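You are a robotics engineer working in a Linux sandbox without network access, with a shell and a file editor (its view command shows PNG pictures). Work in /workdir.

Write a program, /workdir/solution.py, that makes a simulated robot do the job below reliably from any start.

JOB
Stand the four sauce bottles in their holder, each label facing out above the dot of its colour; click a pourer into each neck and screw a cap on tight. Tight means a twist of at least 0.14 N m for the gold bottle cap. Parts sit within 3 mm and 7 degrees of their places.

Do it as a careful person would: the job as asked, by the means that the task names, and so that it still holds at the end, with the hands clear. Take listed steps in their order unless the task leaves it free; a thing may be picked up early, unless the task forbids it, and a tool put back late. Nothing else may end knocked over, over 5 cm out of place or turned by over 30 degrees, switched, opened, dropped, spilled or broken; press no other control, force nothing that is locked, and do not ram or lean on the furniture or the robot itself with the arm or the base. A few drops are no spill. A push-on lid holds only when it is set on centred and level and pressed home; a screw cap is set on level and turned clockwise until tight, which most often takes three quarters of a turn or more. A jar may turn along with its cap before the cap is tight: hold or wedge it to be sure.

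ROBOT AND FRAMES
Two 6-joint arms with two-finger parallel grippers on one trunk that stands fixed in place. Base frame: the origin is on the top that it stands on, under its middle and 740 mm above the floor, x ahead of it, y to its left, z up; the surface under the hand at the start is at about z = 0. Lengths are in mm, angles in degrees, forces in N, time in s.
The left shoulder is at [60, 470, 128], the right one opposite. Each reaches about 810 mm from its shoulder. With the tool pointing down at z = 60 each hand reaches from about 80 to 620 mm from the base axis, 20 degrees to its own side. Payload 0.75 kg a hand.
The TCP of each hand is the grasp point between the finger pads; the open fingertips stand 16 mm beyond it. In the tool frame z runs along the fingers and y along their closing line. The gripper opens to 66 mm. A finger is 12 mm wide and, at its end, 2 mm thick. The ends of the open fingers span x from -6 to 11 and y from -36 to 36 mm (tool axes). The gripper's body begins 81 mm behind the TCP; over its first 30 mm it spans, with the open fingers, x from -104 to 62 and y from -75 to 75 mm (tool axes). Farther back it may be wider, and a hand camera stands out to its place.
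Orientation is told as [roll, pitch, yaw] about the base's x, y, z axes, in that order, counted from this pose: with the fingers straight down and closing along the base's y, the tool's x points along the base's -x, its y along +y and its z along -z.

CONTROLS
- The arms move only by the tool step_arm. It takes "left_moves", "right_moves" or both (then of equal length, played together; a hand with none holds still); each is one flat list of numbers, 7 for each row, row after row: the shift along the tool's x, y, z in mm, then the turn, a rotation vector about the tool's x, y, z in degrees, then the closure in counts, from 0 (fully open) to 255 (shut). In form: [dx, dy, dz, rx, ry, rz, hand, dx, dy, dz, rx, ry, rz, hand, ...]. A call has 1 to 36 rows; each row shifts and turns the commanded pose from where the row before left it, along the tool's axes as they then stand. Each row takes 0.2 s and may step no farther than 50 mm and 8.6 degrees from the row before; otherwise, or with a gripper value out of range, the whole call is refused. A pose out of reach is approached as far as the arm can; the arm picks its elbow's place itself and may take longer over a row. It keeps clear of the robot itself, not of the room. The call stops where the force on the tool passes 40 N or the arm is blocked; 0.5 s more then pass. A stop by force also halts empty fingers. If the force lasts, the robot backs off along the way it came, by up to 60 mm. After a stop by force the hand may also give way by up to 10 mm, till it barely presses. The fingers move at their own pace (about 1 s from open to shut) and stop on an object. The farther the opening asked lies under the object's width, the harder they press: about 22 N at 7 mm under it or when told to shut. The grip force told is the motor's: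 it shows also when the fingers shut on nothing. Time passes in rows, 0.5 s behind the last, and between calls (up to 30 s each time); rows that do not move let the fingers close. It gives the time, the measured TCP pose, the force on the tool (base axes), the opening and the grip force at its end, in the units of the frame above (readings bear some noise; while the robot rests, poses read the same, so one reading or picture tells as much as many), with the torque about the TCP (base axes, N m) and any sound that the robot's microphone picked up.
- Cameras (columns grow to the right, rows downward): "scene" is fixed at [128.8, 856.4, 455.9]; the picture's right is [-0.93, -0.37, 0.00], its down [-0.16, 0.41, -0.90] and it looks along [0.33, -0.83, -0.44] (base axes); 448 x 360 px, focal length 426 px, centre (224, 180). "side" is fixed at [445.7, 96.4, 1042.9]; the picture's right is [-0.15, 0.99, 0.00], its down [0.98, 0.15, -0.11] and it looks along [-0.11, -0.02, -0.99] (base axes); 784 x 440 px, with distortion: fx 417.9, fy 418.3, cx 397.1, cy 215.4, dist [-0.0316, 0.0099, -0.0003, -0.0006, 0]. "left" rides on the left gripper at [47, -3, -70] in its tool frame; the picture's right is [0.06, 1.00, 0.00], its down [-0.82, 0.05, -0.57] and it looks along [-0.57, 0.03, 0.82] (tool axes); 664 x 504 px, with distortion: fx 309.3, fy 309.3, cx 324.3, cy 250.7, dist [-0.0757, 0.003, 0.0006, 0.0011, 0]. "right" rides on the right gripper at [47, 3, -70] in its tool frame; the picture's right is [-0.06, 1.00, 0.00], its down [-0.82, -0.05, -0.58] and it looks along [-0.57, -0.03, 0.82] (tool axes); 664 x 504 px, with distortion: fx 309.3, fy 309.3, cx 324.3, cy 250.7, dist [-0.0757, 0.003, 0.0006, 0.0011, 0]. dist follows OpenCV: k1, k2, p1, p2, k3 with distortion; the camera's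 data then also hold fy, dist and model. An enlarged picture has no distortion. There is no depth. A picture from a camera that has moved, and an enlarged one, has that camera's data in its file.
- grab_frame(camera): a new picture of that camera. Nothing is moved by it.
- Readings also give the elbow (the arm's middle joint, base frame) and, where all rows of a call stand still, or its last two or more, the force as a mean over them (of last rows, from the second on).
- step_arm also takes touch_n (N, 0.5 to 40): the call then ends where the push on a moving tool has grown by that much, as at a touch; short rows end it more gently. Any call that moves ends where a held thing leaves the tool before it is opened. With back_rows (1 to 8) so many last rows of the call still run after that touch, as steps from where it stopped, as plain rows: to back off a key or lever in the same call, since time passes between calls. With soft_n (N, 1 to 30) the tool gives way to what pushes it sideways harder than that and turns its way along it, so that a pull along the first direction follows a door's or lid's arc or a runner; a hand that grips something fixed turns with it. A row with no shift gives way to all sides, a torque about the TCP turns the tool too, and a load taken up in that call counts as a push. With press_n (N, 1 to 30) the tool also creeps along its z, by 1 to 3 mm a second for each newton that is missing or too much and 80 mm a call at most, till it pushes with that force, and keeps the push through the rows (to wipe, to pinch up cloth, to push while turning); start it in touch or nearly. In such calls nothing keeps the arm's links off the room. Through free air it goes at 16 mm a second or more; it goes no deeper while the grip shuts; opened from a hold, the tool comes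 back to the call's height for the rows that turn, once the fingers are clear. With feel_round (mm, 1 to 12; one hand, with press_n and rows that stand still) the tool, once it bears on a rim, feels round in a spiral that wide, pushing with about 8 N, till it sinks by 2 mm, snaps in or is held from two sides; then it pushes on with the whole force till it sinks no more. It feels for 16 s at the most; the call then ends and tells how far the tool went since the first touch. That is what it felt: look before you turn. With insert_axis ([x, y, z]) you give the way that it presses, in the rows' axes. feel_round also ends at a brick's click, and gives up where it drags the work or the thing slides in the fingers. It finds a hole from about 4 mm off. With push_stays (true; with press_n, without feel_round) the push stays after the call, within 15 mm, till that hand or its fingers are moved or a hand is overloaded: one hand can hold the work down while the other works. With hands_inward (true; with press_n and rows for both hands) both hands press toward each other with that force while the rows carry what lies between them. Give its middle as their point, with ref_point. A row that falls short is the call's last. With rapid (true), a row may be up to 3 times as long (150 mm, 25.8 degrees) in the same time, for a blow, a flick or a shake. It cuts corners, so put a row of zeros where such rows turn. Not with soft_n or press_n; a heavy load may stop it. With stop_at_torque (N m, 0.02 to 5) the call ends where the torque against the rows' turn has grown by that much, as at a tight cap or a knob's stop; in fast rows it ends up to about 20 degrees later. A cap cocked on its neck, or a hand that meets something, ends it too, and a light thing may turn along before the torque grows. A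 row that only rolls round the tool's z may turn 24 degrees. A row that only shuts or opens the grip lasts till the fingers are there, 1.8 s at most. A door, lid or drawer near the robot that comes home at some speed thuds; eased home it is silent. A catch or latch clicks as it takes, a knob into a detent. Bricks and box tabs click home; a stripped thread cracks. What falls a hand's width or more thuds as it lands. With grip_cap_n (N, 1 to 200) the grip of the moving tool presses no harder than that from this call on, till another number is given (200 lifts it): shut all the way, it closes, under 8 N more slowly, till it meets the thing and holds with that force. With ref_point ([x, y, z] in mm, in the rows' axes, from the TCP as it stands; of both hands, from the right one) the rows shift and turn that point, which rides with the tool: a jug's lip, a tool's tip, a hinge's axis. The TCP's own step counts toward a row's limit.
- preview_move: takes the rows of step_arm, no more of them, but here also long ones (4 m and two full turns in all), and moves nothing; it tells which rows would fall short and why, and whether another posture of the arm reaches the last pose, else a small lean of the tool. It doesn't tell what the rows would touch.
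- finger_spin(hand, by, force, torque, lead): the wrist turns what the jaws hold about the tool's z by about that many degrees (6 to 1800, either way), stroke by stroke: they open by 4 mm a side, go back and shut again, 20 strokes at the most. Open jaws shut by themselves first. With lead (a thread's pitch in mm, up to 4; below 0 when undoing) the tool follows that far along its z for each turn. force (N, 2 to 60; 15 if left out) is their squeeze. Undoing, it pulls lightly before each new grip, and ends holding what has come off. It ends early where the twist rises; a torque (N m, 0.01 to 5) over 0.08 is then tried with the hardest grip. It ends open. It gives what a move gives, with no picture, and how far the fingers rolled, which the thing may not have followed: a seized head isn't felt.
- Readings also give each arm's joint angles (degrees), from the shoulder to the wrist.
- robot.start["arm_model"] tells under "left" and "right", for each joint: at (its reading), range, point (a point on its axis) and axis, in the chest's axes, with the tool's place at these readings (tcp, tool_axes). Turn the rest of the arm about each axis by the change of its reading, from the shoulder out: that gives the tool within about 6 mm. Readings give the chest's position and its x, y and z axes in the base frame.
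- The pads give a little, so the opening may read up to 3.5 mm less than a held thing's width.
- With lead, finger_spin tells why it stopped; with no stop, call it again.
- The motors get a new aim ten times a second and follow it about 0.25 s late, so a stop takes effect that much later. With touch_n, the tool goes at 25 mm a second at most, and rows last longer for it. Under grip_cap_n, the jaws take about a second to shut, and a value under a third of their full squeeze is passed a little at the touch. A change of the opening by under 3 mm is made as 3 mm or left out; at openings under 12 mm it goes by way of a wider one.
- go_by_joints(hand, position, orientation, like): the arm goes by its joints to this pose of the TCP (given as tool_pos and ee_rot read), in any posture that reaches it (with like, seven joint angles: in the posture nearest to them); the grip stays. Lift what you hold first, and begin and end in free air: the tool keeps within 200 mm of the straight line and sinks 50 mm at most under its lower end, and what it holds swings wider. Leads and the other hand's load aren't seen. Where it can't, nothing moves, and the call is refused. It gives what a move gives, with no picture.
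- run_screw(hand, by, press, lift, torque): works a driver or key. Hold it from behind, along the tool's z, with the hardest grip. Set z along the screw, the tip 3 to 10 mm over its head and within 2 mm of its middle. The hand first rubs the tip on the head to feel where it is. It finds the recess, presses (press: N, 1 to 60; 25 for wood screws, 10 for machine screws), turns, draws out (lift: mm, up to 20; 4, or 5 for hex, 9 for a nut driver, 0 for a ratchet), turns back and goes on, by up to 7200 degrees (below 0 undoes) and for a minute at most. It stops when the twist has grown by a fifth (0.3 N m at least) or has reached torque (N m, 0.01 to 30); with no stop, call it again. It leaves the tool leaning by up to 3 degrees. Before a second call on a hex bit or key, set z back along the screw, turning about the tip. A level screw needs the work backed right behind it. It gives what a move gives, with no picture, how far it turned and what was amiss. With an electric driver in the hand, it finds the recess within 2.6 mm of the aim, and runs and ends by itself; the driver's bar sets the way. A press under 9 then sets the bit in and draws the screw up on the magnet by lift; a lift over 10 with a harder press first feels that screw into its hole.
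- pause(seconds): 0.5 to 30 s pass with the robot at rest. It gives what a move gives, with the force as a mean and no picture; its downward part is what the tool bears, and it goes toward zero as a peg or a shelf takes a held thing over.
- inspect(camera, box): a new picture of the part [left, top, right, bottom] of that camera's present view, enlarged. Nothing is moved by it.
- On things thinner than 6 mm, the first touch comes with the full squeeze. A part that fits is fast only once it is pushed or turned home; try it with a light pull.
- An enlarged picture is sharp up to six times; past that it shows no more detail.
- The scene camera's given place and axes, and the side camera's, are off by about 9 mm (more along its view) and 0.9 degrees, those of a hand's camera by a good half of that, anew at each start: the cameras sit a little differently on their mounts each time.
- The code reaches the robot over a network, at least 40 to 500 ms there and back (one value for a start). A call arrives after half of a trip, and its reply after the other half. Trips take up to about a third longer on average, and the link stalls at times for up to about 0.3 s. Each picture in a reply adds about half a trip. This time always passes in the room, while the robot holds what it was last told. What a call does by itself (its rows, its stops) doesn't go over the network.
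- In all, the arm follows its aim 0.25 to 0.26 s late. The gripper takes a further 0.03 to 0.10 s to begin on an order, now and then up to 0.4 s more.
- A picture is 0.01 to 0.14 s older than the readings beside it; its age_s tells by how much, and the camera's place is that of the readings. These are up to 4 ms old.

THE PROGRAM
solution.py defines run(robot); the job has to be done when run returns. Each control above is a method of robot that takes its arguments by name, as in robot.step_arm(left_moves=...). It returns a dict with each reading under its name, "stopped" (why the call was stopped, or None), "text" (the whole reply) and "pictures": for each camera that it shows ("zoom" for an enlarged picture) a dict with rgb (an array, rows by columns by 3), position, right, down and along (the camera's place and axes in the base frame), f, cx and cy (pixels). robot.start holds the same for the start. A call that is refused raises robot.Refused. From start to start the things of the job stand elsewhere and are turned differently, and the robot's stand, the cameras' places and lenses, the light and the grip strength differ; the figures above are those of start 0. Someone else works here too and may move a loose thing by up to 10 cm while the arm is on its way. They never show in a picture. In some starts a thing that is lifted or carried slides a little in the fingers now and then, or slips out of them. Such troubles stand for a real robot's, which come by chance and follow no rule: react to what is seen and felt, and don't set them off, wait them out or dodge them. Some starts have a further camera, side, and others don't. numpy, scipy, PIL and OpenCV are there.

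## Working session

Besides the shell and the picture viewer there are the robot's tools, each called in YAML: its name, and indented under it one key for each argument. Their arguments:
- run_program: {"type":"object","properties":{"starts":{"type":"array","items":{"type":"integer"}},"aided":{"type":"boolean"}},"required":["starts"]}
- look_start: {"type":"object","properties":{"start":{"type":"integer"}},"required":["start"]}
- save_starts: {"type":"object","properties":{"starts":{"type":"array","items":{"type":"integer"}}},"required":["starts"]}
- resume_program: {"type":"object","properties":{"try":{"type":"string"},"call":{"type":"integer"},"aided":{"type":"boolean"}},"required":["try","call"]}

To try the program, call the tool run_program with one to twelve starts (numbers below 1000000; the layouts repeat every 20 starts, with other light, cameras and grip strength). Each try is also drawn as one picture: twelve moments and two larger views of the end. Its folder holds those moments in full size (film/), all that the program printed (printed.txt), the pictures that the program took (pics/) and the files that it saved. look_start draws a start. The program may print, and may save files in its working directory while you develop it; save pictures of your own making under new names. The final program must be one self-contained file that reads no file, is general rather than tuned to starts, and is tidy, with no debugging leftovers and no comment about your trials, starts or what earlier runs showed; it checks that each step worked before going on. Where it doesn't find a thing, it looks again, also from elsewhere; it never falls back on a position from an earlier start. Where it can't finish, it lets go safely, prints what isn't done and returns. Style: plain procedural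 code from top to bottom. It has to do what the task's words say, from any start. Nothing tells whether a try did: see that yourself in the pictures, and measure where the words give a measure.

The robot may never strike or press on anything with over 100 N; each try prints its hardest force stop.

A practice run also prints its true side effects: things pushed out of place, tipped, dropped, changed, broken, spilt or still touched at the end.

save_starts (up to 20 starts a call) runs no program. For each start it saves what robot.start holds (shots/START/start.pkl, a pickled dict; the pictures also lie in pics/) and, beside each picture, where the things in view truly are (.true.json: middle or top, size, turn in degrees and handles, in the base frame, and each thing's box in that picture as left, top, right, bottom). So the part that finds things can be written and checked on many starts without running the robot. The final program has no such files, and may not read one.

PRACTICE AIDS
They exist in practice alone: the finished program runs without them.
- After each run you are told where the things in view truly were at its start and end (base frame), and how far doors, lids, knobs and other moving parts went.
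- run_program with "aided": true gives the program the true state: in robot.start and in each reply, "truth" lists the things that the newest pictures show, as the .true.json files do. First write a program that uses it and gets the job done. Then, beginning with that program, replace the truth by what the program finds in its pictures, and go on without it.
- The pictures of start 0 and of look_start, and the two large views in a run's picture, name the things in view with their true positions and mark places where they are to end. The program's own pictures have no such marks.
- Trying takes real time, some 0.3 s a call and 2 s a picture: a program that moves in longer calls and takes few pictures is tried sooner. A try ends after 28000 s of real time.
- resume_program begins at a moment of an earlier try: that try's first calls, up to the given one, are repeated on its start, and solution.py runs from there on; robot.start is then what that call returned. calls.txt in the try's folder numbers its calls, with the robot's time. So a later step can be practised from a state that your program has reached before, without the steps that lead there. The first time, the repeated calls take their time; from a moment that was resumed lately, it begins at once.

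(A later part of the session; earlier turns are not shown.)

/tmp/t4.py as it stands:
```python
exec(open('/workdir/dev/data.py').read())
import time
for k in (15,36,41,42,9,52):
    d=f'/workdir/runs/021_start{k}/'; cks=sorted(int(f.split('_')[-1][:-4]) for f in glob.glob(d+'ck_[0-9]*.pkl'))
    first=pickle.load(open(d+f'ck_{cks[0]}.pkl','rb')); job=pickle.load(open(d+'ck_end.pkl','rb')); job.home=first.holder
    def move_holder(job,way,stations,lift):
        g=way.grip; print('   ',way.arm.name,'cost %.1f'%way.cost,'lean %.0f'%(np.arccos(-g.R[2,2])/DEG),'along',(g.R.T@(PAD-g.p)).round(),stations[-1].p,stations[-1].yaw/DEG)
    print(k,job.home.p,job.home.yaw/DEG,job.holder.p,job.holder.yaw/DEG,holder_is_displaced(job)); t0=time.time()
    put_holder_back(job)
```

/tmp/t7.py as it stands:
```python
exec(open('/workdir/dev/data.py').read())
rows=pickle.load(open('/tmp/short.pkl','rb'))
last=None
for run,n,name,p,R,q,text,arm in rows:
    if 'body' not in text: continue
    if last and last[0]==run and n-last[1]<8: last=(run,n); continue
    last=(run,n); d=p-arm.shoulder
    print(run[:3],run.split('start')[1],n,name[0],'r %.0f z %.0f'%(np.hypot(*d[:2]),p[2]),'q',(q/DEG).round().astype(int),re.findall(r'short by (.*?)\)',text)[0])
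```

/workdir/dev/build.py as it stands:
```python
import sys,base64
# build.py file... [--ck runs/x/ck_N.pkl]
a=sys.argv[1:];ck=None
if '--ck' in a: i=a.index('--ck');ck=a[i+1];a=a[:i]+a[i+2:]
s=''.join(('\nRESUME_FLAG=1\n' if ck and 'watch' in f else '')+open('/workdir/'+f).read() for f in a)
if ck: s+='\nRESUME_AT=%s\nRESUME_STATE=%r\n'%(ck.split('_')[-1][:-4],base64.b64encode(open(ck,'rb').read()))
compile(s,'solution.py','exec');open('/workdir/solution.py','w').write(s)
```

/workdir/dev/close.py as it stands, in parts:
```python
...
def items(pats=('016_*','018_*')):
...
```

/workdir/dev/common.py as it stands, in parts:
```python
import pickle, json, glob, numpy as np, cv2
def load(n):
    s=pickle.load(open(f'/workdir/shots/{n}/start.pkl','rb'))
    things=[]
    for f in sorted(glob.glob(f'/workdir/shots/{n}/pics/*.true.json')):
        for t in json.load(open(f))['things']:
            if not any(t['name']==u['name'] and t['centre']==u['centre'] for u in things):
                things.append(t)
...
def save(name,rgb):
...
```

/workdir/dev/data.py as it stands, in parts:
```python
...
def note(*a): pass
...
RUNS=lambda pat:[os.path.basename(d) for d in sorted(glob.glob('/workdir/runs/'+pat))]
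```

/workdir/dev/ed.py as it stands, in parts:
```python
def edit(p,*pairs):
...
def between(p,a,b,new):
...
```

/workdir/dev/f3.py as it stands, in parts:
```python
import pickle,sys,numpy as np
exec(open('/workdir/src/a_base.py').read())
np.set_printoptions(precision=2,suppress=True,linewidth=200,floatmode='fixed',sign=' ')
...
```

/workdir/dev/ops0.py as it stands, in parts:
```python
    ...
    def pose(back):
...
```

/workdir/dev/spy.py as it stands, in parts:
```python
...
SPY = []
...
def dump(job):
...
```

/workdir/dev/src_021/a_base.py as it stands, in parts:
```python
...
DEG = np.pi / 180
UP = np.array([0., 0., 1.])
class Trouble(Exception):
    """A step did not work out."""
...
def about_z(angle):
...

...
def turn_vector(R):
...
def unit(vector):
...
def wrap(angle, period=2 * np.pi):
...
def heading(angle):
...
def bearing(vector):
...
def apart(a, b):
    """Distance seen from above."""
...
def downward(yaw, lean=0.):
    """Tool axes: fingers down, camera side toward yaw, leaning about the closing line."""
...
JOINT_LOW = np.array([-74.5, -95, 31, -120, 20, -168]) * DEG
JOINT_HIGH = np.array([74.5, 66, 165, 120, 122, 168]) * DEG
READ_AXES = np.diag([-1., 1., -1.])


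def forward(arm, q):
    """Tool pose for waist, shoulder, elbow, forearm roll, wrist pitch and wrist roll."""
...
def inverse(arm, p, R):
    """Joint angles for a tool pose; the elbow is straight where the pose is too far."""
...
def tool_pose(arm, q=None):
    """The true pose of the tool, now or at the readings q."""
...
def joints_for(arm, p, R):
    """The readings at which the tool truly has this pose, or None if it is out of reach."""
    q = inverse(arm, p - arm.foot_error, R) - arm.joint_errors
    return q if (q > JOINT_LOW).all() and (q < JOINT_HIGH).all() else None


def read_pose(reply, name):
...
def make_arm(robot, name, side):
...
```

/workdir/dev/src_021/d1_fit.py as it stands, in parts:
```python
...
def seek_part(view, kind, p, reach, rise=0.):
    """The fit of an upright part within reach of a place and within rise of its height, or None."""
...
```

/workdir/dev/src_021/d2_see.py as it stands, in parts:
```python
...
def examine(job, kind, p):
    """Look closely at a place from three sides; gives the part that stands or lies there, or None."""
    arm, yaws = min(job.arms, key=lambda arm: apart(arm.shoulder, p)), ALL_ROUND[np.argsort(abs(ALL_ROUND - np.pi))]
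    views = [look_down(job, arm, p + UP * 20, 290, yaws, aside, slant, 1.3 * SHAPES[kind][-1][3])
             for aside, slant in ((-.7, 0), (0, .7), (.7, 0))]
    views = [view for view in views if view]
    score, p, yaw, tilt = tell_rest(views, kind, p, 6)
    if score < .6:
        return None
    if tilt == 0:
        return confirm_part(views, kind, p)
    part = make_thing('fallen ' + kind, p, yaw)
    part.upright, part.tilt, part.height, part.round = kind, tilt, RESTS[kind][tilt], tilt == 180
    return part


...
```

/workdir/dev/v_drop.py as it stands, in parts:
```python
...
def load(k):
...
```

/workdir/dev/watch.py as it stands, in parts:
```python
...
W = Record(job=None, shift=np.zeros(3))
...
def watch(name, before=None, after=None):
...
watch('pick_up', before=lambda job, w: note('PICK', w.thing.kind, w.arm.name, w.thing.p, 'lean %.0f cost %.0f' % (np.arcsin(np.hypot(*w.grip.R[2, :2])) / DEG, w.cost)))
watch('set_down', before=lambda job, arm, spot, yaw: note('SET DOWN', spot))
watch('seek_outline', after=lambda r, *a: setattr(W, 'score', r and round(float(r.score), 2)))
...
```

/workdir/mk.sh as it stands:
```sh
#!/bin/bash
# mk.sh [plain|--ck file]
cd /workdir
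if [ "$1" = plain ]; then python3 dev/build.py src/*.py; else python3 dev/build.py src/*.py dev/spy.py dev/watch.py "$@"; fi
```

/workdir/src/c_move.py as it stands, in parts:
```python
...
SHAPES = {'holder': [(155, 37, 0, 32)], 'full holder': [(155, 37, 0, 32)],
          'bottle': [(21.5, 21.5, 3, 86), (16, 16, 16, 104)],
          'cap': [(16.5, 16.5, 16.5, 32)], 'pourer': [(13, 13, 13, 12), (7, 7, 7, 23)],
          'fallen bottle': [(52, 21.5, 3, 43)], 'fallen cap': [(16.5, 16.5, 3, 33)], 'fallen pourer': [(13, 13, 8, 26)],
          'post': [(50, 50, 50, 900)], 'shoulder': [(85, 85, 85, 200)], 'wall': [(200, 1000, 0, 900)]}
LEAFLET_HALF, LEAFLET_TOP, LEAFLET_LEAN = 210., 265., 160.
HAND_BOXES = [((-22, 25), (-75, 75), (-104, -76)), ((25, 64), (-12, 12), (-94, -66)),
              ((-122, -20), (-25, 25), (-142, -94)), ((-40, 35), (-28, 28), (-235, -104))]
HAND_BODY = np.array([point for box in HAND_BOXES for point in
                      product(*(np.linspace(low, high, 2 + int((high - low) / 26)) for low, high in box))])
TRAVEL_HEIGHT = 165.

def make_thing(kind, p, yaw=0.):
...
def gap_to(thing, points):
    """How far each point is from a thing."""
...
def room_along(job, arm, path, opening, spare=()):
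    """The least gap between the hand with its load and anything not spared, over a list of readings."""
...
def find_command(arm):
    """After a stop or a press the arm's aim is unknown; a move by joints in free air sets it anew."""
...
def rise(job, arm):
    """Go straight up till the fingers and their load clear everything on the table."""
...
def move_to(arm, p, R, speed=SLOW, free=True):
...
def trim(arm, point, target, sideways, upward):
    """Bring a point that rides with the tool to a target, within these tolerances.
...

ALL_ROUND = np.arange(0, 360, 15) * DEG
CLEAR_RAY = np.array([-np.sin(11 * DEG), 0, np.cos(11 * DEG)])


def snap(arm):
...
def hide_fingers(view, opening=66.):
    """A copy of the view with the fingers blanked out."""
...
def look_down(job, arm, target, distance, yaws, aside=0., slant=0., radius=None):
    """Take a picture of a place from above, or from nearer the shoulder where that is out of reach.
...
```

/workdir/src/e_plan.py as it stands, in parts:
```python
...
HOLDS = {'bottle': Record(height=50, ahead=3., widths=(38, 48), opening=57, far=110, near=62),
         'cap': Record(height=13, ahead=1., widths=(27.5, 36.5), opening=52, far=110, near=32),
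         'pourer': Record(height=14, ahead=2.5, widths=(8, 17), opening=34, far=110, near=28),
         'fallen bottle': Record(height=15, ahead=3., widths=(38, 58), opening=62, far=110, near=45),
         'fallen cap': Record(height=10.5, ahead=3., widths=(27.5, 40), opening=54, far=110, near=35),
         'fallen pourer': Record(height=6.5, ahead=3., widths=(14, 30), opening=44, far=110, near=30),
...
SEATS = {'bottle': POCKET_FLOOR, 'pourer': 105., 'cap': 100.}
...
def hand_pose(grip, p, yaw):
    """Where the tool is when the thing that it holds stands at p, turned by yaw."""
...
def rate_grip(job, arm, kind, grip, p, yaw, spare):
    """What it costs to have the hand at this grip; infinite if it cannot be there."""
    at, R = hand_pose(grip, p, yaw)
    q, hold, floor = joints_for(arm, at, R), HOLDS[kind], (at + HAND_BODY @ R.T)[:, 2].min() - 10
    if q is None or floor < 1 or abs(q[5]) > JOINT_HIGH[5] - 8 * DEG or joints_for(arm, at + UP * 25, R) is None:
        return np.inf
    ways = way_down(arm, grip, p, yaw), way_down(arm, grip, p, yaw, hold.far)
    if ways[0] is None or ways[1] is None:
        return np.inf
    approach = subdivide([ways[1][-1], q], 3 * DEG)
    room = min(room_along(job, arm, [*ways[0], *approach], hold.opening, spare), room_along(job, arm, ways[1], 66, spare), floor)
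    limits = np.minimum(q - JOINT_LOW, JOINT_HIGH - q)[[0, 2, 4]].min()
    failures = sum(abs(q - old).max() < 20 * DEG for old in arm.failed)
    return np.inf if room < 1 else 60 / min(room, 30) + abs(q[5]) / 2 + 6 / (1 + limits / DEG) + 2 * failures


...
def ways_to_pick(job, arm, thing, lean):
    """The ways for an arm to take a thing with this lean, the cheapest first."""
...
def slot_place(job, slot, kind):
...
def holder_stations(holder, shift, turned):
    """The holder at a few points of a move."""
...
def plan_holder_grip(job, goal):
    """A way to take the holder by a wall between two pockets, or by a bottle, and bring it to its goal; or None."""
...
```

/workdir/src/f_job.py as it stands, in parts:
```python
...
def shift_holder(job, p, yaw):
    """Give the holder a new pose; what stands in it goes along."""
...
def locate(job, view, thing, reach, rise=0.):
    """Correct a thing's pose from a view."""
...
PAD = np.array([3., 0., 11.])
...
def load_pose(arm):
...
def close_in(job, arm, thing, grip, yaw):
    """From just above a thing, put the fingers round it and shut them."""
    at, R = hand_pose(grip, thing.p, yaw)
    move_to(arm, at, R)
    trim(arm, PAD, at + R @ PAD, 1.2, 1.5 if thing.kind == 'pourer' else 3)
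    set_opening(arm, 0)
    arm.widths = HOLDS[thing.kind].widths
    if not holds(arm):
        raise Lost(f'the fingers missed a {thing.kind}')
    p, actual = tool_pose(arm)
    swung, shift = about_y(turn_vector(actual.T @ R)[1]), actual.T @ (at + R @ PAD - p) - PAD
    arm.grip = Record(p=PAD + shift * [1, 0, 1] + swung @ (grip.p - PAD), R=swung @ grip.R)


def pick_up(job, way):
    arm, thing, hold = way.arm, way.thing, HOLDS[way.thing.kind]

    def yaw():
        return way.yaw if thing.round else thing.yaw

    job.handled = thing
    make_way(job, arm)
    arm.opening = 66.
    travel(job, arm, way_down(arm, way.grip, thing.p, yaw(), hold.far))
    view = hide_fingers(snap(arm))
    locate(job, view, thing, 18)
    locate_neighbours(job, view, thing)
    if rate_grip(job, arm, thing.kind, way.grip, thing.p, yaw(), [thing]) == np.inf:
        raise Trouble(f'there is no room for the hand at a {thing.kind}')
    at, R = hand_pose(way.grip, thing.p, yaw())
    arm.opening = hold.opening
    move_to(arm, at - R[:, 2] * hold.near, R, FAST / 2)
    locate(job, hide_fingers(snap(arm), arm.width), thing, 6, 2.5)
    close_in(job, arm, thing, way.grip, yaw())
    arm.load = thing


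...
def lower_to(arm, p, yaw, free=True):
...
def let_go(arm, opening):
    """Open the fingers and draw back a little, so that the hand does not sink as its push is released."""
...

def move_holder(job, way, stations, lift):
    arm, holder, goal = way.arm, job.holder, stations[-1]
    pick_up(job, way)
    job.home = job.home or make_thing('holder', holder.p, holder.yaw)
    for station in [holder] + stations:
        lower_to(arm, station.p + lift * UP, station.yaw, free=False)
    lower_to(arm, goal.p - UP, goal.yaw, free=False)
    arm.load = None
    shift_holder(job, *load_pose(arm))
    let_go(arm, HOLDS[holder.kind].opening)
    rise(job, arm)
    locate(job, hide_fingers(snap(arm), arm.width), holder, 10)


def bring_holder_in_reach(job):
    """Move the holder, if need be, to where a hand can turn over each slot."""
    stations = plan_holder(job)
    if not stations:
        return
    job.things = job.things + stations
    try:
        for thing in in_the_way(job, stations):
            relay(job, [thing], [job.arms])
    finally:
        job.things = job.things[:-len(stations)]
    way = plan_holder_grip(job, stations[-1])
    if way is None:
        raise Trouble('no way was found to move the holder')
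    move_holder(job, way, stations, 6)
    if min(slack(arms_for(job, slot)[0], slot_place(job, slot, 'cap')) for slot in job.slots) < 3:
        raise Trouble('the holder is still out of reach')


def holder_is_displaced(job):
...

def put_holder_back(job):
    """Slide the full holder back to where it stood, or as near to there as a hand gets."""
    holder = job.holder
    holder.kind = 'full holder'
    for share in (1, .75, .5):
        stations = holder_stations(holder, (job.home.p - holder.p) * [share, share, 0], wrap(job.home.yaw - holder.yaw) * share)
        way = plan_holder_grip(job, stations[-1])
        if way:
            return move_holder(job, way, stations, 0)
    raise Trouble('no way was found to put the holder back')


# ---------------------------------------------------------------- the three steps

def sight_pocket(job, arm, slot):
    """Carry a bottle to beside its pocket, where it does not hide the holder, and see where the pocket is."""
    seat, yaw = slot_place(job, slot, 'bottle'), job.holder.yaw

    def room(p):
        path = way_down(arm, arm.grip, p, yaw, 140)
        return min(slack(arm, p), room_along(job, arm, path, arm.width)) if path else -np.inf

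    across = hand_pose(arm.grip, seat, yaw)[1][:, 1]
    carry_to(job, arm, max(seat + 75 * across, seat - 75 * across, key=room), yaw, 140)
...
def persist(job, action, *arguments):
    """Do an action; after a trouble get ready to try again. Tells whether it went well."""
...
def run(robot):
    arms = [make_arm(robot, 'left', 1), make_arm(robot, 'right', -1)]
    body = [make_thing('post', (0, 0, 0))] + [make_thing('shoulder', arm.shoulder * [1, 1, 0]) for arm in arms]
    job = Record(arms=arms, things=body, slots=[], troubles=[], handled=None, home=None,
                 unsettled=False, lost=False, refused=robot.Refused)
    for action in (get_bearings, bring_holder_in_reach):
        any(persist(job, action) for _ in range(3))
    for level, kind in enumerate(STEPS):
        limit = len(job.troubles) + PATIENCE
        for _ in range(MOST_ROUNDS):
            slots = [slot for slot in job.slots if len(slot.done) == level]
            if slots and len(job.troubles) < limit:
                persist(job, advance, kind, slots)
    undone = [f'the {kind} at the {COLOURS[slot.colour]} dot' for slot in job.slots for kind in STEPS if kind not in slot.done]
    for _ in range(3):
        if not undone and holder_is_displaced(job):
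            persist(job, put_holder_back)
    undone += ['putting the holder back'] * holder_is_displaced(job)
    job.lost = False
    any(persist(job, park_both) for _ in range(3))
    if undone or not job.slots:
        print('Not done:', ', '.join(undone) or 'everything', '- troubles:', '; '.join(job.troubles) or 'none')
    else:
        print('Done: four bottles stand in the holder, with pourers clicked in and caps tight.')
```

```bash
cd /workdir && python3 /tmp/t7.py | grep "^02[12]"; cat > /tmp/t8.py <<'E'
exec(open('/workdir/dev/data.py').read())
ok=[]
for run in RUNS('01[689]_*')+RUNS('02*_*'):
    try: C=pickle.load(open(f'/workdir/runs/{run}/calls.pkl','rb'))
    except Exception: continue
    for c in C:
        r=c[3]
        if c[1]!='step_arm' or any('reach' in k for k in r): continue
        name='left' if 'left_moves' in c[2] else 'right'
        arm=Record(shoulder=np.array([60,470*(1 if name=='left' else -1),128.]))
        p,R=read_pose(r,name); q=inverse(arm,p,R); d=p-arm.shoulder
        ok.append((np.hypot(*d[:2]),p[2],*(q/DEG*[1 if name=='left' else -1,1,1,1,1,1]),int(run[:3]),int(run.split('start')[1])))
ok=np.array(ok); np.save('/tmp/ok.npy',ok)
print('waist range (outward +)',ok[:,2].min(),ok[:,2].max())
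low=ok[(ok[:,1]<110)]; low=low[np.argsort(-low[:,4])]
last=set()
for r in low[:400]:
    key=(r[8],r[9],round(r[1]/20))
    if key in last: continue
    last.add(key); print(r.round().astype(int))
    if len(last)>22: break
E
python3 /tmp/t8.py; python3 -c "
import pickle;s=pickle.load(open('/workdir/shots/0/start.pkl','rb'))
for j in s['arm_model']['left']['joints']: print(j)" 2>&1 | head
```

```text
022 40 209 l r 160 z 43 q [-26 -28 155  -1  51  32] 8.0 mm and 0.0 degrees
022 40 256 l r 160 z 44 q [-24 -28 154  -1  52 -39] 9.0 mm and 0.0 degrees
022 40 340 l r 161 z 44 q [-25 -28 154  -1  52  34] 9.0 mm and 0.0 degrees
022 40 382 l r 159 z 45 q [-24 -29 155  -1  52 -39] 9.0 mm and 0.0 degrees
022 53 300 l r 149 z 77 q [-19 -28 147  -5  68 -34] 9.0 mm and 0.0 degrees
022 53 344 l r 155 z 74 q [ -55  -14  141   16   77 -155] 9.0 mm and 0.0 degrees
waist range (outward +) -74.93909479205985 65.83965826212614
[249  84  24 -23 161 -78  49 127  20   0]
[143  28 -26 -27 157   0  50   1  16  13]
[144  31 -26 -27 157   0  51   1  16  13]
[294  92 -43 -14 156  90  47  49  20  16]
[160  31 -25 -26 156   0  48   4  16   0]
[146  47 -68 -31 155   6  55 -34  18  11]
[274  79 -38 -23 155 -64  31  93  20  16]
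[159  42 -26 -28 155  -1  51  32  22  40]
[160  44 -26 -28 154  -1  52  34  19   0]
[143  58 -27 -32 154   0  60   0  16  13]
[288  85  -5 -11 153  82  51  49  20  36]
[147  66 -68 -34 153   6  61 -34  18  11]
[160  56 -24 -30 153   0  55 -39  22  40]
[165  29 -51 -21 153   2  50  35  21  11]
[166  29 -51 -21 153   1  50  35  18  11]
[160  57 -26 -30 153  -1  56  34  19   0]
[161  57 -25 -30 153  -1  56   4  16   0]
[149  51 -67 -26 152   7  60  63  16   4]
[155  74 -24 -34 151  -1  62 -40  22  40]
[154  75 -25 -33 150  -1  62  34  19   0]
[164  55 -51 -26 150   1  58  35  21  11]
[182  29 -14 -17 150   0  50   0  18  19]
[184  30 -33 -17 150  -1  49  -1  18  37]
Traceback (most recent call last):
  File "<string>", line 3, in <module>
    for j in s['arm_model']['left']['joints']: print(j)
             ~~~~~~~~~~~~~~~~~~~~~~^^^^^^^^^^
KeyError: 'joints'
```

```bash
cd /workdir && cat > dev/t_probe.py <<'E'

def run(robot):
    import pickle
    arm = make_arm(robot, 'left', 1); find_command(arm)
    out = []
    def preview(poses):
        poses = [forward(arm, arm.command)] + poses
        rows = [[*R.T @ (p2 - p), *turn_vector(R.T @ R2) / DEG, 0] for (p, R), (p2, R2) in zip(poses, poses[1:])]
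        r = robot.preview_move(left_moves=[float(v) for row in rows for v in row])
        return r['text']
    for z, lean, roll in product((28, 60, 110), (0, -21, 21, -42, 42), range(-150, 151, 30)):
        waist = -25 * DEG
        R = downward(waist + np.pi - roll * DEG, lean * DEG)
        rs = np.arange(300, 90, -6.)
        mid = downward(waist + np.pi - roll * DEG / 2)
        poses = [(arm.shoulder * [1, 1, 0] + heading(waist) * 320 + UP * 200, mid)] + [(arm.shoulder * [1, 1, 0] + heading(waist) * r + UP * z, R) for r in rs]
        out.append((z, lean, roll, waist, poses, preview(poses)))
    for r, z in product((140, 200, 300, 450), (30, 220)):
        ws = np.arange(0, 77, 2.2) * DEG
        for s in (1, -1):
            poses = [(arm.shoulder * [1, 1, 0] + heading(w * s) * r + UP * z, downward(w * s + np.pi)) for w in ws]
            out.append((z, 0, 0, None, poses, preview(poses)))
    pickle.dump(out, open('probe.pkl', 'wb'))
    print(out[3][-1][:1200])
E
python3 dev/build.py src/*.py dev/t_probe.py
```

```text
(no output)
```

run_program:
  starts: [40]
  aided: true

```text
start 40: the program ran to its end; ended at 13 s after 182 calls; force stops 0; side effects: none; picture: runs/023_start40/film.png
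truly, at the start (base frame, mm): oak bottle holder middle [279.0, 167.0, 16.0], turned 5.0 degrees; chocolate sauce bottle middle [382.0, 40.0, 52.0], turned -35.0 degrees; raspberry sauce bottle middle [415.0, 331.0, 52.0], turned 150.0 degrees; lemon sauce bottle middle [423.0, -207.0, 52.0], turned -32.0 degrees; blueberry sauce bottle middle [668.0, 256.0, 52.0], turned -114.0 degrees; white pourer middle [203.0, 404.0, 12.0], turned -167.0 degrees; white pourer middle [549.0, 384.0, 12.0], turned 173.0 degrees; white pourer middle [486.0, 223.0, 12.0], turned 14.0 degrees; white pourer middle [332.0, 301.0, 12.0], turned -139.0 degrees; gold bottle cap middle [474.0, 54.0, 16.0], turned 38.0 degrees; gold bottle cap middle [381.0, -50.0, 16.0], turned 118.0 degrees; gold bottle cap middle [279.0, -246.0, 16.0], turned -43.0 degrees; gold bottle cap middle [311.0, -62.0, 16.0], turned -65.0 degrees; bottling leaflet middle [650.0, -5.0, 133.0], turned -93.0 degrees
truly, at the end (base frame, mm): oak bottle holder middle [279.0, 167.0, 16.0], turned 5.0 degrees; chocolate sauce bottle middle [382.0, 40.0, 52.0], turned -35.0 degrees; raspberry sauce bottle middle [415.0, 331.0, 52.0], turned 150.0 degrees; lemon sauce bottle middle [423.0, -207.0, 52.0], turned -32.0 degrees; blueberry sauce bottle middle [668.0, 256.0, 52.0], turned -114.0 degrees; white pourer middle [203.0, 404.0, 12.0], turned -167.0 degrees; white pourer middle [549.0, 384.0, 12.0], turned 173.0 degrees; white pourer middle [486.0, 223.0, 12.0], turned 14.0 degrees; white pourer middle [332.0, 301.0, 12.0], turned -139.0 degrees; gold bottle cap middle [474.0, 54.0, 16.0], turned 38.0 degrees; gold bottle cap middle [381.0, -50.0, 16.0], turned 118.0 degrees; gold bottle cap middle [279.0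, -246.0, 16.0], turned -43.0 degrees; gold bottle cap middle [311.0, -62.0, 16.0], turned -65.0 degrees; bottling leaflet middle [650.0, -5.0, 133.0], turned -93.0 degrees
left hand would fall short: row 23, 24, 25, 26, 27, 28, 29, 30, 31, 32, 33, 34, 35, 36 (row 23: the arm would meet the robot's body; short by 7.0 mm and 0.0 degrees; no clear posture reaches the last pose from here)
```

```bash
cd /workdir && cat > /tmp/t9.py <<'E'
exec(open('/workdir/dev/data.py').read())
out=pickle.load(open('/workdir/runs/023_start40/probe.pkl','rb'))
arm=Record(shoulder=np.array([60,470,128.]))
T={}; E=[]
for z,lean,roll,waist,poses,text in out:
    m=re.search(r'short: row ([\d, ]+) \(row (\d+): (.*?);',text)
    first=int(m[2]) if m else None; why=m[3] if m else ''
    if waist is None:
        p=poses[first-1][0]-arm.shoulder if first else None
        print('z',z,'r %.0f'%np.hypot(*(poses[0][0]-arm.shoulder)[:2]),'dir',int(np.sign(poses[-1][0][1]-470)),'fails at',None if p is None else round(bearing(p)/DEG),why[:25],end=' | '); continue
    r=np.hypot(*(poses[first-1][0]-arm.shoulder)[:2]) if first else 0
    T.setdefault((z,lean),[]).append('%3.0f%s'%(r,'b' if 'body' in why else 'j'))
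    if 'body' in why and first>2: E.append((z,lean,roll,poses[first-2],poses[first-1]))
print()
for k,v in T.items(): print('%4d %4d'%k,' '.join(v))
pickle.dump(E,open('/tmp/edge.pkl','wb'))
E
python3 /tmp/t9.py
```

```text
z 30 r 140 dir 1 fails at 68 the arm would meet the ro | z 30 r 140 dir -1 fails at None  | z 220 r 140 dir 1 fails at 68 the arm would meet the ro | z 220 r 140 dir -1 fails at None  | z 30 r 200 dir 1 fails at 68 the arm would meet the ro | z 30 r 200 dir -1 fails at None  | z 220 r 200 dir 1 fails at 68 the arm would meet the ro | z 220 r 200 dir -1 fails at None  | z 30 r 300 dir 1 fails at 68 the arm would meet the ro | z 30 r 300 dir -1 fails at None  | z 220 r 300 dir 1 fails at 68 the arm would meet the ro | z 220 r 300 dir -1 fails at None  | z 30 r 450 dir 1 fails at 68 the arm would meet the ro | z 30 r 450 dir -1 fails at None  | z 220 r 450 dir 1 fails at 66 the arm would meet the ro | z 220 r 450 dir -1 fails at None  | 
  28    0 156b 174b 168b 174b 150b 132b 156b 180b 168b 174b 150b
  28  -21 216b 180b 168b 162b 132b 114b 138b 168b 168b 186b 222b
  28   21 138b 162b 174b 186b 180b 198b 180b 186b 168b 162b 126b
  28  -42 240b 204b 168b 150b 132b 120b 138b 150b 168b 210b 240b
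  28   42 132b 150b 168b 210b 204b 216b 204b 204b 168b 144b 126b
  60    0 144b 162b 162b 162b 138b 120b 144b 162b 162b 162b 138b
  60  -21 162b 174b 162b 156b 138b 120b 144b 156b 162b 174b 156b
  60   21 138b 156b 162b 174b 150b 132b 162b 174b 162b 150b 132b
  60  -42 240b 186b 162b 150b 138b 126b 144b 150b 162b 186b 240b
  60   42 138b 150b 162b 186b 192b 216b 186b 186b 162b 144b 132b
 110    0   0j  96b  96b  96b   0j   0j   0j  96b  96b   0j   0j
 110  -21 102b 102b 102b 102b   0j   0j   0j  96b 102b 108b 114b
 110   21   0j  96b 102b 108b 108b   0j 102b 102b 102b  96b   0j
 110  -42 150b 126b 102b 102b   0j   0j   0j 102b 108b 150b 162b
 110   42   0j  96b 108b 150b 162b 126b 150b 126b 102b 102b   0j
```

```bash
cd /workdir && cat > /tmp/t10.py <<'E'
exec(open('/workdir/dev/data.py').read())
E=pickle.load(open('/tmp/edge.pkl','rb'))
def pts(box): return np.array(list(product(*(np.linspace(a,b,2+int((b-a)/26)) for a,b in box))))
sh=make_thing('shoulder',(60,470,0))
def gap(pose,P,rad,top):
    SHAPES['shoulder']=[(rad,rad,rad,top)]; return gap_to(sh,pose[0]+P@pose[1].T).min()
for name,P,rad,top in (('all',HAND_BODY,85,200),('body',pts(HAND_BOXES[0]),85,200),('body',pts(HAND_BOXES[0]),85,150),('back',pts(HAND_BOXES[3]),85,150),('body+back',np.vstack([pts(HAND_BOXES[0]),pts(HAND_BOXES[3])]),85,150)):
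    print(name,rad,top)
    T={}
    for z,lean,roll,a,b in E: T.setdefault((z,lean),[]).append('%4.0f'%gap(b,P,rad,top))
    for k,v in T.items():
        if k[0]<100 and name in('all','body+back'): print('%4d %4d'%k,' '.join(v))
E
python3 /tmp/t10.py
```

```text
all 85 200
  28    0  -30   15    8   13    6  -16   12   19    8   15  -34
  28  -21    1    2    8   22   10   -6   16   28    8    8    5
  28   21  -26   24   14    7   -2   12   -2    7    8   24  -37
  28  -42    9   18   13   36   38   32   44   36   13   24    9
  28   42   11   30   14   23  -11  -37  -11   18   14   24    5
  60    0  -38    3    2    1   -5  -28    0    1    2    3  -41
  60  -21  -29   -4    2   17   16   -0   22   17    2   -4  -32
  60   21   -9   19    2   -5  -16  -45   -9   -5    2   13  -14
  60  -42   12    1    8   36   44   38   50   36    8    1   12
  60   42   20   32    9    1  -16  -21  -20    1    9   27   16
body 85 200
body 85 150
back 85 150
body+back 85 150
  28    0   22   15    8   13   20   12   25   19    8   15   16
  28  -21   41    2    8   22   34   33   39   28    8    8   46
  28   21   41   24   14    7    9   28    9    7    8   24   30
  28  -42   17   18   13   36   62   67   67   36   13   24   17
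  28   42   64   37   14   23   -3   -8   -3   18   14   33   59
  60    0   17    3    2    1   10   10   15    1    2    3   13
  60  -21   -1   -2    2   17   39   39   44   17    2   -2   -7
  60   21   41   19    2   -3  -11   -9   -2   -3    2   13   36
  60  -42   29    1    8   36   67   73   72   36    8    1   29
  60   42   69   37    9    1   -4    7  -10    1    9   33   64
```

```bash
cd /workdir && python3 - <<'E'
exec(open('/workdir/dev/ed.py').read())
edit('src/a_base.py',("JOINT_HIGH = np.array([74.5, 66, 165, 120, 122, 168]) * DEG\n","JOINT_HIGH = np.array([74.5, 66, 165, 120, 122, 168]) * DEG\nWAIST_OUTWARD = 64 * DEG\n"),
("    return q if (q > JOINT_LOW).all() and (q < JOINT_HIGH).all() else None","    return q if (q > JOINT_LOW).all() and (q < JOINT_HIGH).all() and q[0] * arm.side < WAIST_OUTWARD else None"))
edit('src/c_move.py',("'shoulder': [(85, 85, 85, 200)]","'shoulder': [(75, 75, 75, 200)]"),
("TRAVEL_HEIGHT = 165.","HAND_FLANKS = HAND_BODY[abs(HAND_BODY[:, 1]) > 30]\nTRAVEL_HEIGHT = 165."))
edit('src/e_plan.py',("""    room = min(room_along(job, arm, [*ways[0], *approach], hold.opening, spare), room_along(job, arm, ways[1], 66, spare), floor)
""","""    room = min(room_along(job, arm, [*ways[0], *approach], hold.opening, spare), room_along(job, arm, ways[1], 66, spare), floor,
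               gap_to(make_thing('shoulder', arm.shoulder * [1, 1, 0]), at + HAND_FLANKS @ R.T).min() - 34)
"""),("+ 2 * failures","+ 4 * failures"))
edit('src/f_job.py',("""    trim(arm, PAD, at + R @ PAD, 1.2, 1.5 if thing.kind == 'pourer' else 3)
    set_opening""","""    if np.linalg.norm(trim(arm, PAD, at + R @ PAD, 1.2, 1.5 if thing.kind == 'pourer' else 3)) > 8:
        raise Trouble(f'the hand does not get to a {thing.kind}')
    set_opening"""))
between('src/f_job.py',"def move_holder","def bring_holder_in_reach",'''def leave_holder(job, arm):
    arm.load = None
    shift_holder(job, *load_pose(arm))
    let_go(arm, HOLDS[job.holder.kind].opening)
    rise(job, arm)
    locate(job, hide_fingers(snap(arm), arm.width), job.holder, 12)


''')
edit('src/f_job.py',("""    move_holder(job, way, stations, 6)
""","""    pick_up(job, way)
    job.home = job.home or make_thing('holder', job.holder.p, job.holder.yaw)
    for station, height in [(station, 6) for station in [job.holder] + stations] + [(stations[-1], -1)]:
        lower_to(way.arm, station.p + height * UP, station.yaw, free=False)
    leave_holder(job, way.arm)
"""))
between('src/f_job.py',"def put_holder_back","# ---------------------------------------------------------------- the three steps",'''def put_holder_back(job):
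    """Slide the full holder back by one of its bottles, and ease off at the end so as not to leave that one wedged."""
    job.holder.kind = 'full holder'
    way, stations = plan_return(job)
    arm, turned = way.arm, stations[-1].yaw - job.holder.yaw
    pick_up(job, way)
    for station in stations:
        start = tool_pose(arm)[0]
        lower_to(arm, station.p, station.yaw, free=False)
    p, R = tool_pose(arm)
    move_to(arm, p + 7 * unit((start - p) * [1, 1, 0]), about_z(np.clip(-turned / 4, -4 * DEG, 4 * DEG)) @ R, free=False)
    leave_holder(job, arm)
    if holder_is_displaced(job):
        raise Trouble('the holder is not back')
    view = look_down(job, arm, job.holder.p + 100 * UP, 240, ROUND_FROM_FRONT)
    places = [slot_place(job, slot, 'cap') for slot in job.slots]
    fits = [view and seek_part(hide_fingers(view), 'cap', place, 15) for place in places]
    offsets = np.array([fit.p - place for fit, place in zip(fits, places) if fit])
    if len(offsets) > 1 and np.linalg.norm(offsets - np.median(offsets, 0), axis=1).max() > 5:
        raise Trouble('a bottle leans in its pocket')


''')
edit('src/c_move.py',("ALL_ROUND = np.arange(0, 360, 15) * DEG\n","ALL_ROUND = np.arange(0, 360, 15) * DEG\nROUND_FROM_FRONT = ALL_ROUND[np.argsort(abs(ALL_ROUND - np.pi))]\n"))
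edit('src/d2_see.py',("""    arm, yaws = min(job.arms, key=lambda arm: apart(arm.shoulder, p)), ALL_ROUND[np.argsort(abs(ALL_ROUND - np.pi))]
    views = [look_down(job, arm, p + UP * 20, 290, yaws, aside""","""    arm = min(job.arms, key=lambda arm: apart(arm.shoulder, p))
    views = [look_down(job, arm, p + UP * 20, 290, ROUND_FROM_FRONT, aside"""))
open('/workdir/src/e_plan.py','a').write('''

def plan_return(job):
    """A way to bring the holder back to where it stood, or as near to there as a hand gets, and its stations."""
    shift, turned = (job.home.p - job.holder.p) * [1, 1, 0], wrap(job.home.yaw - job.holder.yaw)
    for share in (1, .75, .5):
        stations = holder_stations(job.holder, shift * share, turned * share)
        way = plan_holder_grip(job, stations[-1])
        if way:
            return way, stations
    raise Trouble('no way was found to put the holder back')
''')
edit('src/f_job.py',("""    for _ in range(3):
        if not undone and holder_is_displaced(job):
            persist(job, put_holder_back)
    undone += ['putting the holder back'] * holder_is_displaced(job)
""","""    if holder_is_displaced(job) and (undone or not any(persist(job, put_holder_back) for _ in range(3))):
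        undone.append('putting the holder back')
"""))
edit('dev/watch.py',("watch('set_down',","""def after_back(r, job):
    T = {id(t): t for t in SPY[0].truth or []}.values()
    note('BACK', job.holder.p - job.home.p, [(t['tilt'], t['yaw']) for t in T if t['name'].endswith('bottle')], [t['yaw'] for t in T if t['name'].endswith('holder')])
watch('put_holder_back', after=after_back)
watch('seek_part', after=lambda r, view, kind, p, reach, rise=0: kind == 'cap' and reach == 15 and W.job.holder.kind != 'holder' and note('  cap', r and (r.p - p, r.score)))
watch('set_down',"""))
E
for k in 57 77 56 62 82 61 55; do grep "PICK full" runs/022_start$k/say.txt | cut -c1-4; done | tr '\n' ' '; ls runs/022_start57/ck_54*
```

```text
547  551  531  557  582  587  581  runs/022_start57/ck_546.pkl
```

```bash
cd /workdir && ./mk.sh && python3 /tmp/t4.py 2>&1 | tail -3; cat > /tmp/t11.py <<'E'
exec(open('/workdir/dev/data.py').read())
for run in ('016_start0','016_start13','016_start4','018_start11'):
    job,views=pickle.load(open(f'/tmp/first_{run}.pkl','rb'))
    for t in job.things:
        if t.kind in SEATS:
            for arm in job.arms:
                if apart(t.p,arm.shoulder)<200:
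                    for lean in (0,-14,14,-28,28):
                        w=ways_to_pick(job,arm,t,lean*DEG)[:2]
                        print(run,t.kind,'%.0f'%apart(t.p,arm.shoulder),lean,[(round(float(x.cost),1),int(joints_for(arm,*hand_pose(x.grip,t.p,x.yaw))[5]/DEG)) for x in w],end='; ')
                    print()
E
python3 /tmp/t11.py
```

```text
    reply = take_readings(arm, arm.robot.step_arm(**{arm.name + '_moves': moves}, **options))
                               ^^^^^^^^^^^^^^^^^^
AttributeError: 'NoneType' object has no attribute 'step_arm'Traceback (most recent call last):
  File "/tmp/t11.py", line 9, in <module>
    w=ways_to_pick(job,arm,t,lean*DEG)[:2]
      ~~~~~~~~~~~~^^^^^^^^^^^^^^^^^^^^
  File "/workdir/src/e_plan.py", line 68, in ways_to_pick
    quarters, yaws = ([0], ALL_ROUND) if thing.round else (range(0, 4, 1 if thing.kind == 'bottle' else 2), [thing.yaw])
                                         ^^^^^^^^^^^
AttributeError: 'types.SimpleNamespace' object has no attribute 'round'
```

```bash
cd /workdir && sed -i 's/^    for t in job.things:/    for t in job.things: t.round=t.kind in ("cap","pourer")\n    for t in job.things:/' /tmp/t11.py && python3 /tmp/t11.py
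```

```text
Traceback (most recent call last):
  File "/tmp/t11.py", line 10, in <module>
    w=ways_to_pick(job,arm,t,lean*DEG)[:2]
      ~~~~~~~~~~~~^^^^^^^^^^^^^^^^^^^^
  File "/workdir/src/e_plan.py", line 72, in ways_to_pick
    way.cost = rate_grip(job, arm, thing.kind, way.grip, thing.p, way.yaw, [thing])
               ~~~~~~~~~^^^^^^^^^^^^^^^^^^^^^^^^^^^^^^^^^^^^^^^^^^^^^^^^^^^^^^^^^^^
  File "/workdir/src/e_plan.py", line 56, in rate_grip
    failures = sum(abs(q - old).max() < 20 * DEG for old in arm.failed)
                                                            ^^^^^^^^^^
AttributeError: 'types.SimpleNamespace' object has no attribute 'failed'
```

```bash
cd /workdir && sed -i 's/^    for t in job.things: t.round/    for a in job.arms: a.failed=[]\n&/' /tmp/t11.py && python3 /tmp/t11.py
```

```text
016_start0 pourer 153 0 [(2.9, 4), (3.6, -10)]; 016_start0 pourer 153 -14 [(2.4, 2), (2.4, -6)]; 016_start0 pourer 153 14 [(5.8, -158), (10.5, 153)]; 016_start0 pourer 153 -28 [(2.3, 7), (2.4, 14)]; 016_start0 pourer 153 28 [(5.3, -158), (9.0, 155)]; 
016_start13 pourer 146 0 [(3.5, 1), (5.3, -13)]; 016_start13 pourer 146 -14 [(2.4, 0), (2.4, -9)]; 016_start13 pourer 146 14 []; 016_start13 pourer 146 -28 [(2.3, 0), (2.3, -7)]; 016_start13 pourer 146 28 [(58.1, 153)]; 
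016_start4 cap 156 0 []; 016_start4 cap 156 -14 [(3.8, 20), (4.0, 11)]; 016_start4 cap 156 14 [(4.9, -158), (17.3, -149)]; 016_start4 cap 156 -28 [(3.1, 21), (3.4, 14)]; 016_start4 cap 156 28 [(4.2, -158), (14.7, -152)]; 
018_start11 pourer 171 0 [(2.5, 5), (2.5, -9)]; 018_start11 pourer 171 -14 [(2.3, 1), (2.3, -7)]; 018_start11 pourer 171 14 [(5.4, -158), (6.7, 152)]; 018_start11 pourer 171 -28 [(2.3, -6), (2.3, 0)]; 018_start11 pourer 171 28 [(3.6, 152), (3.6, 159)]; 
```

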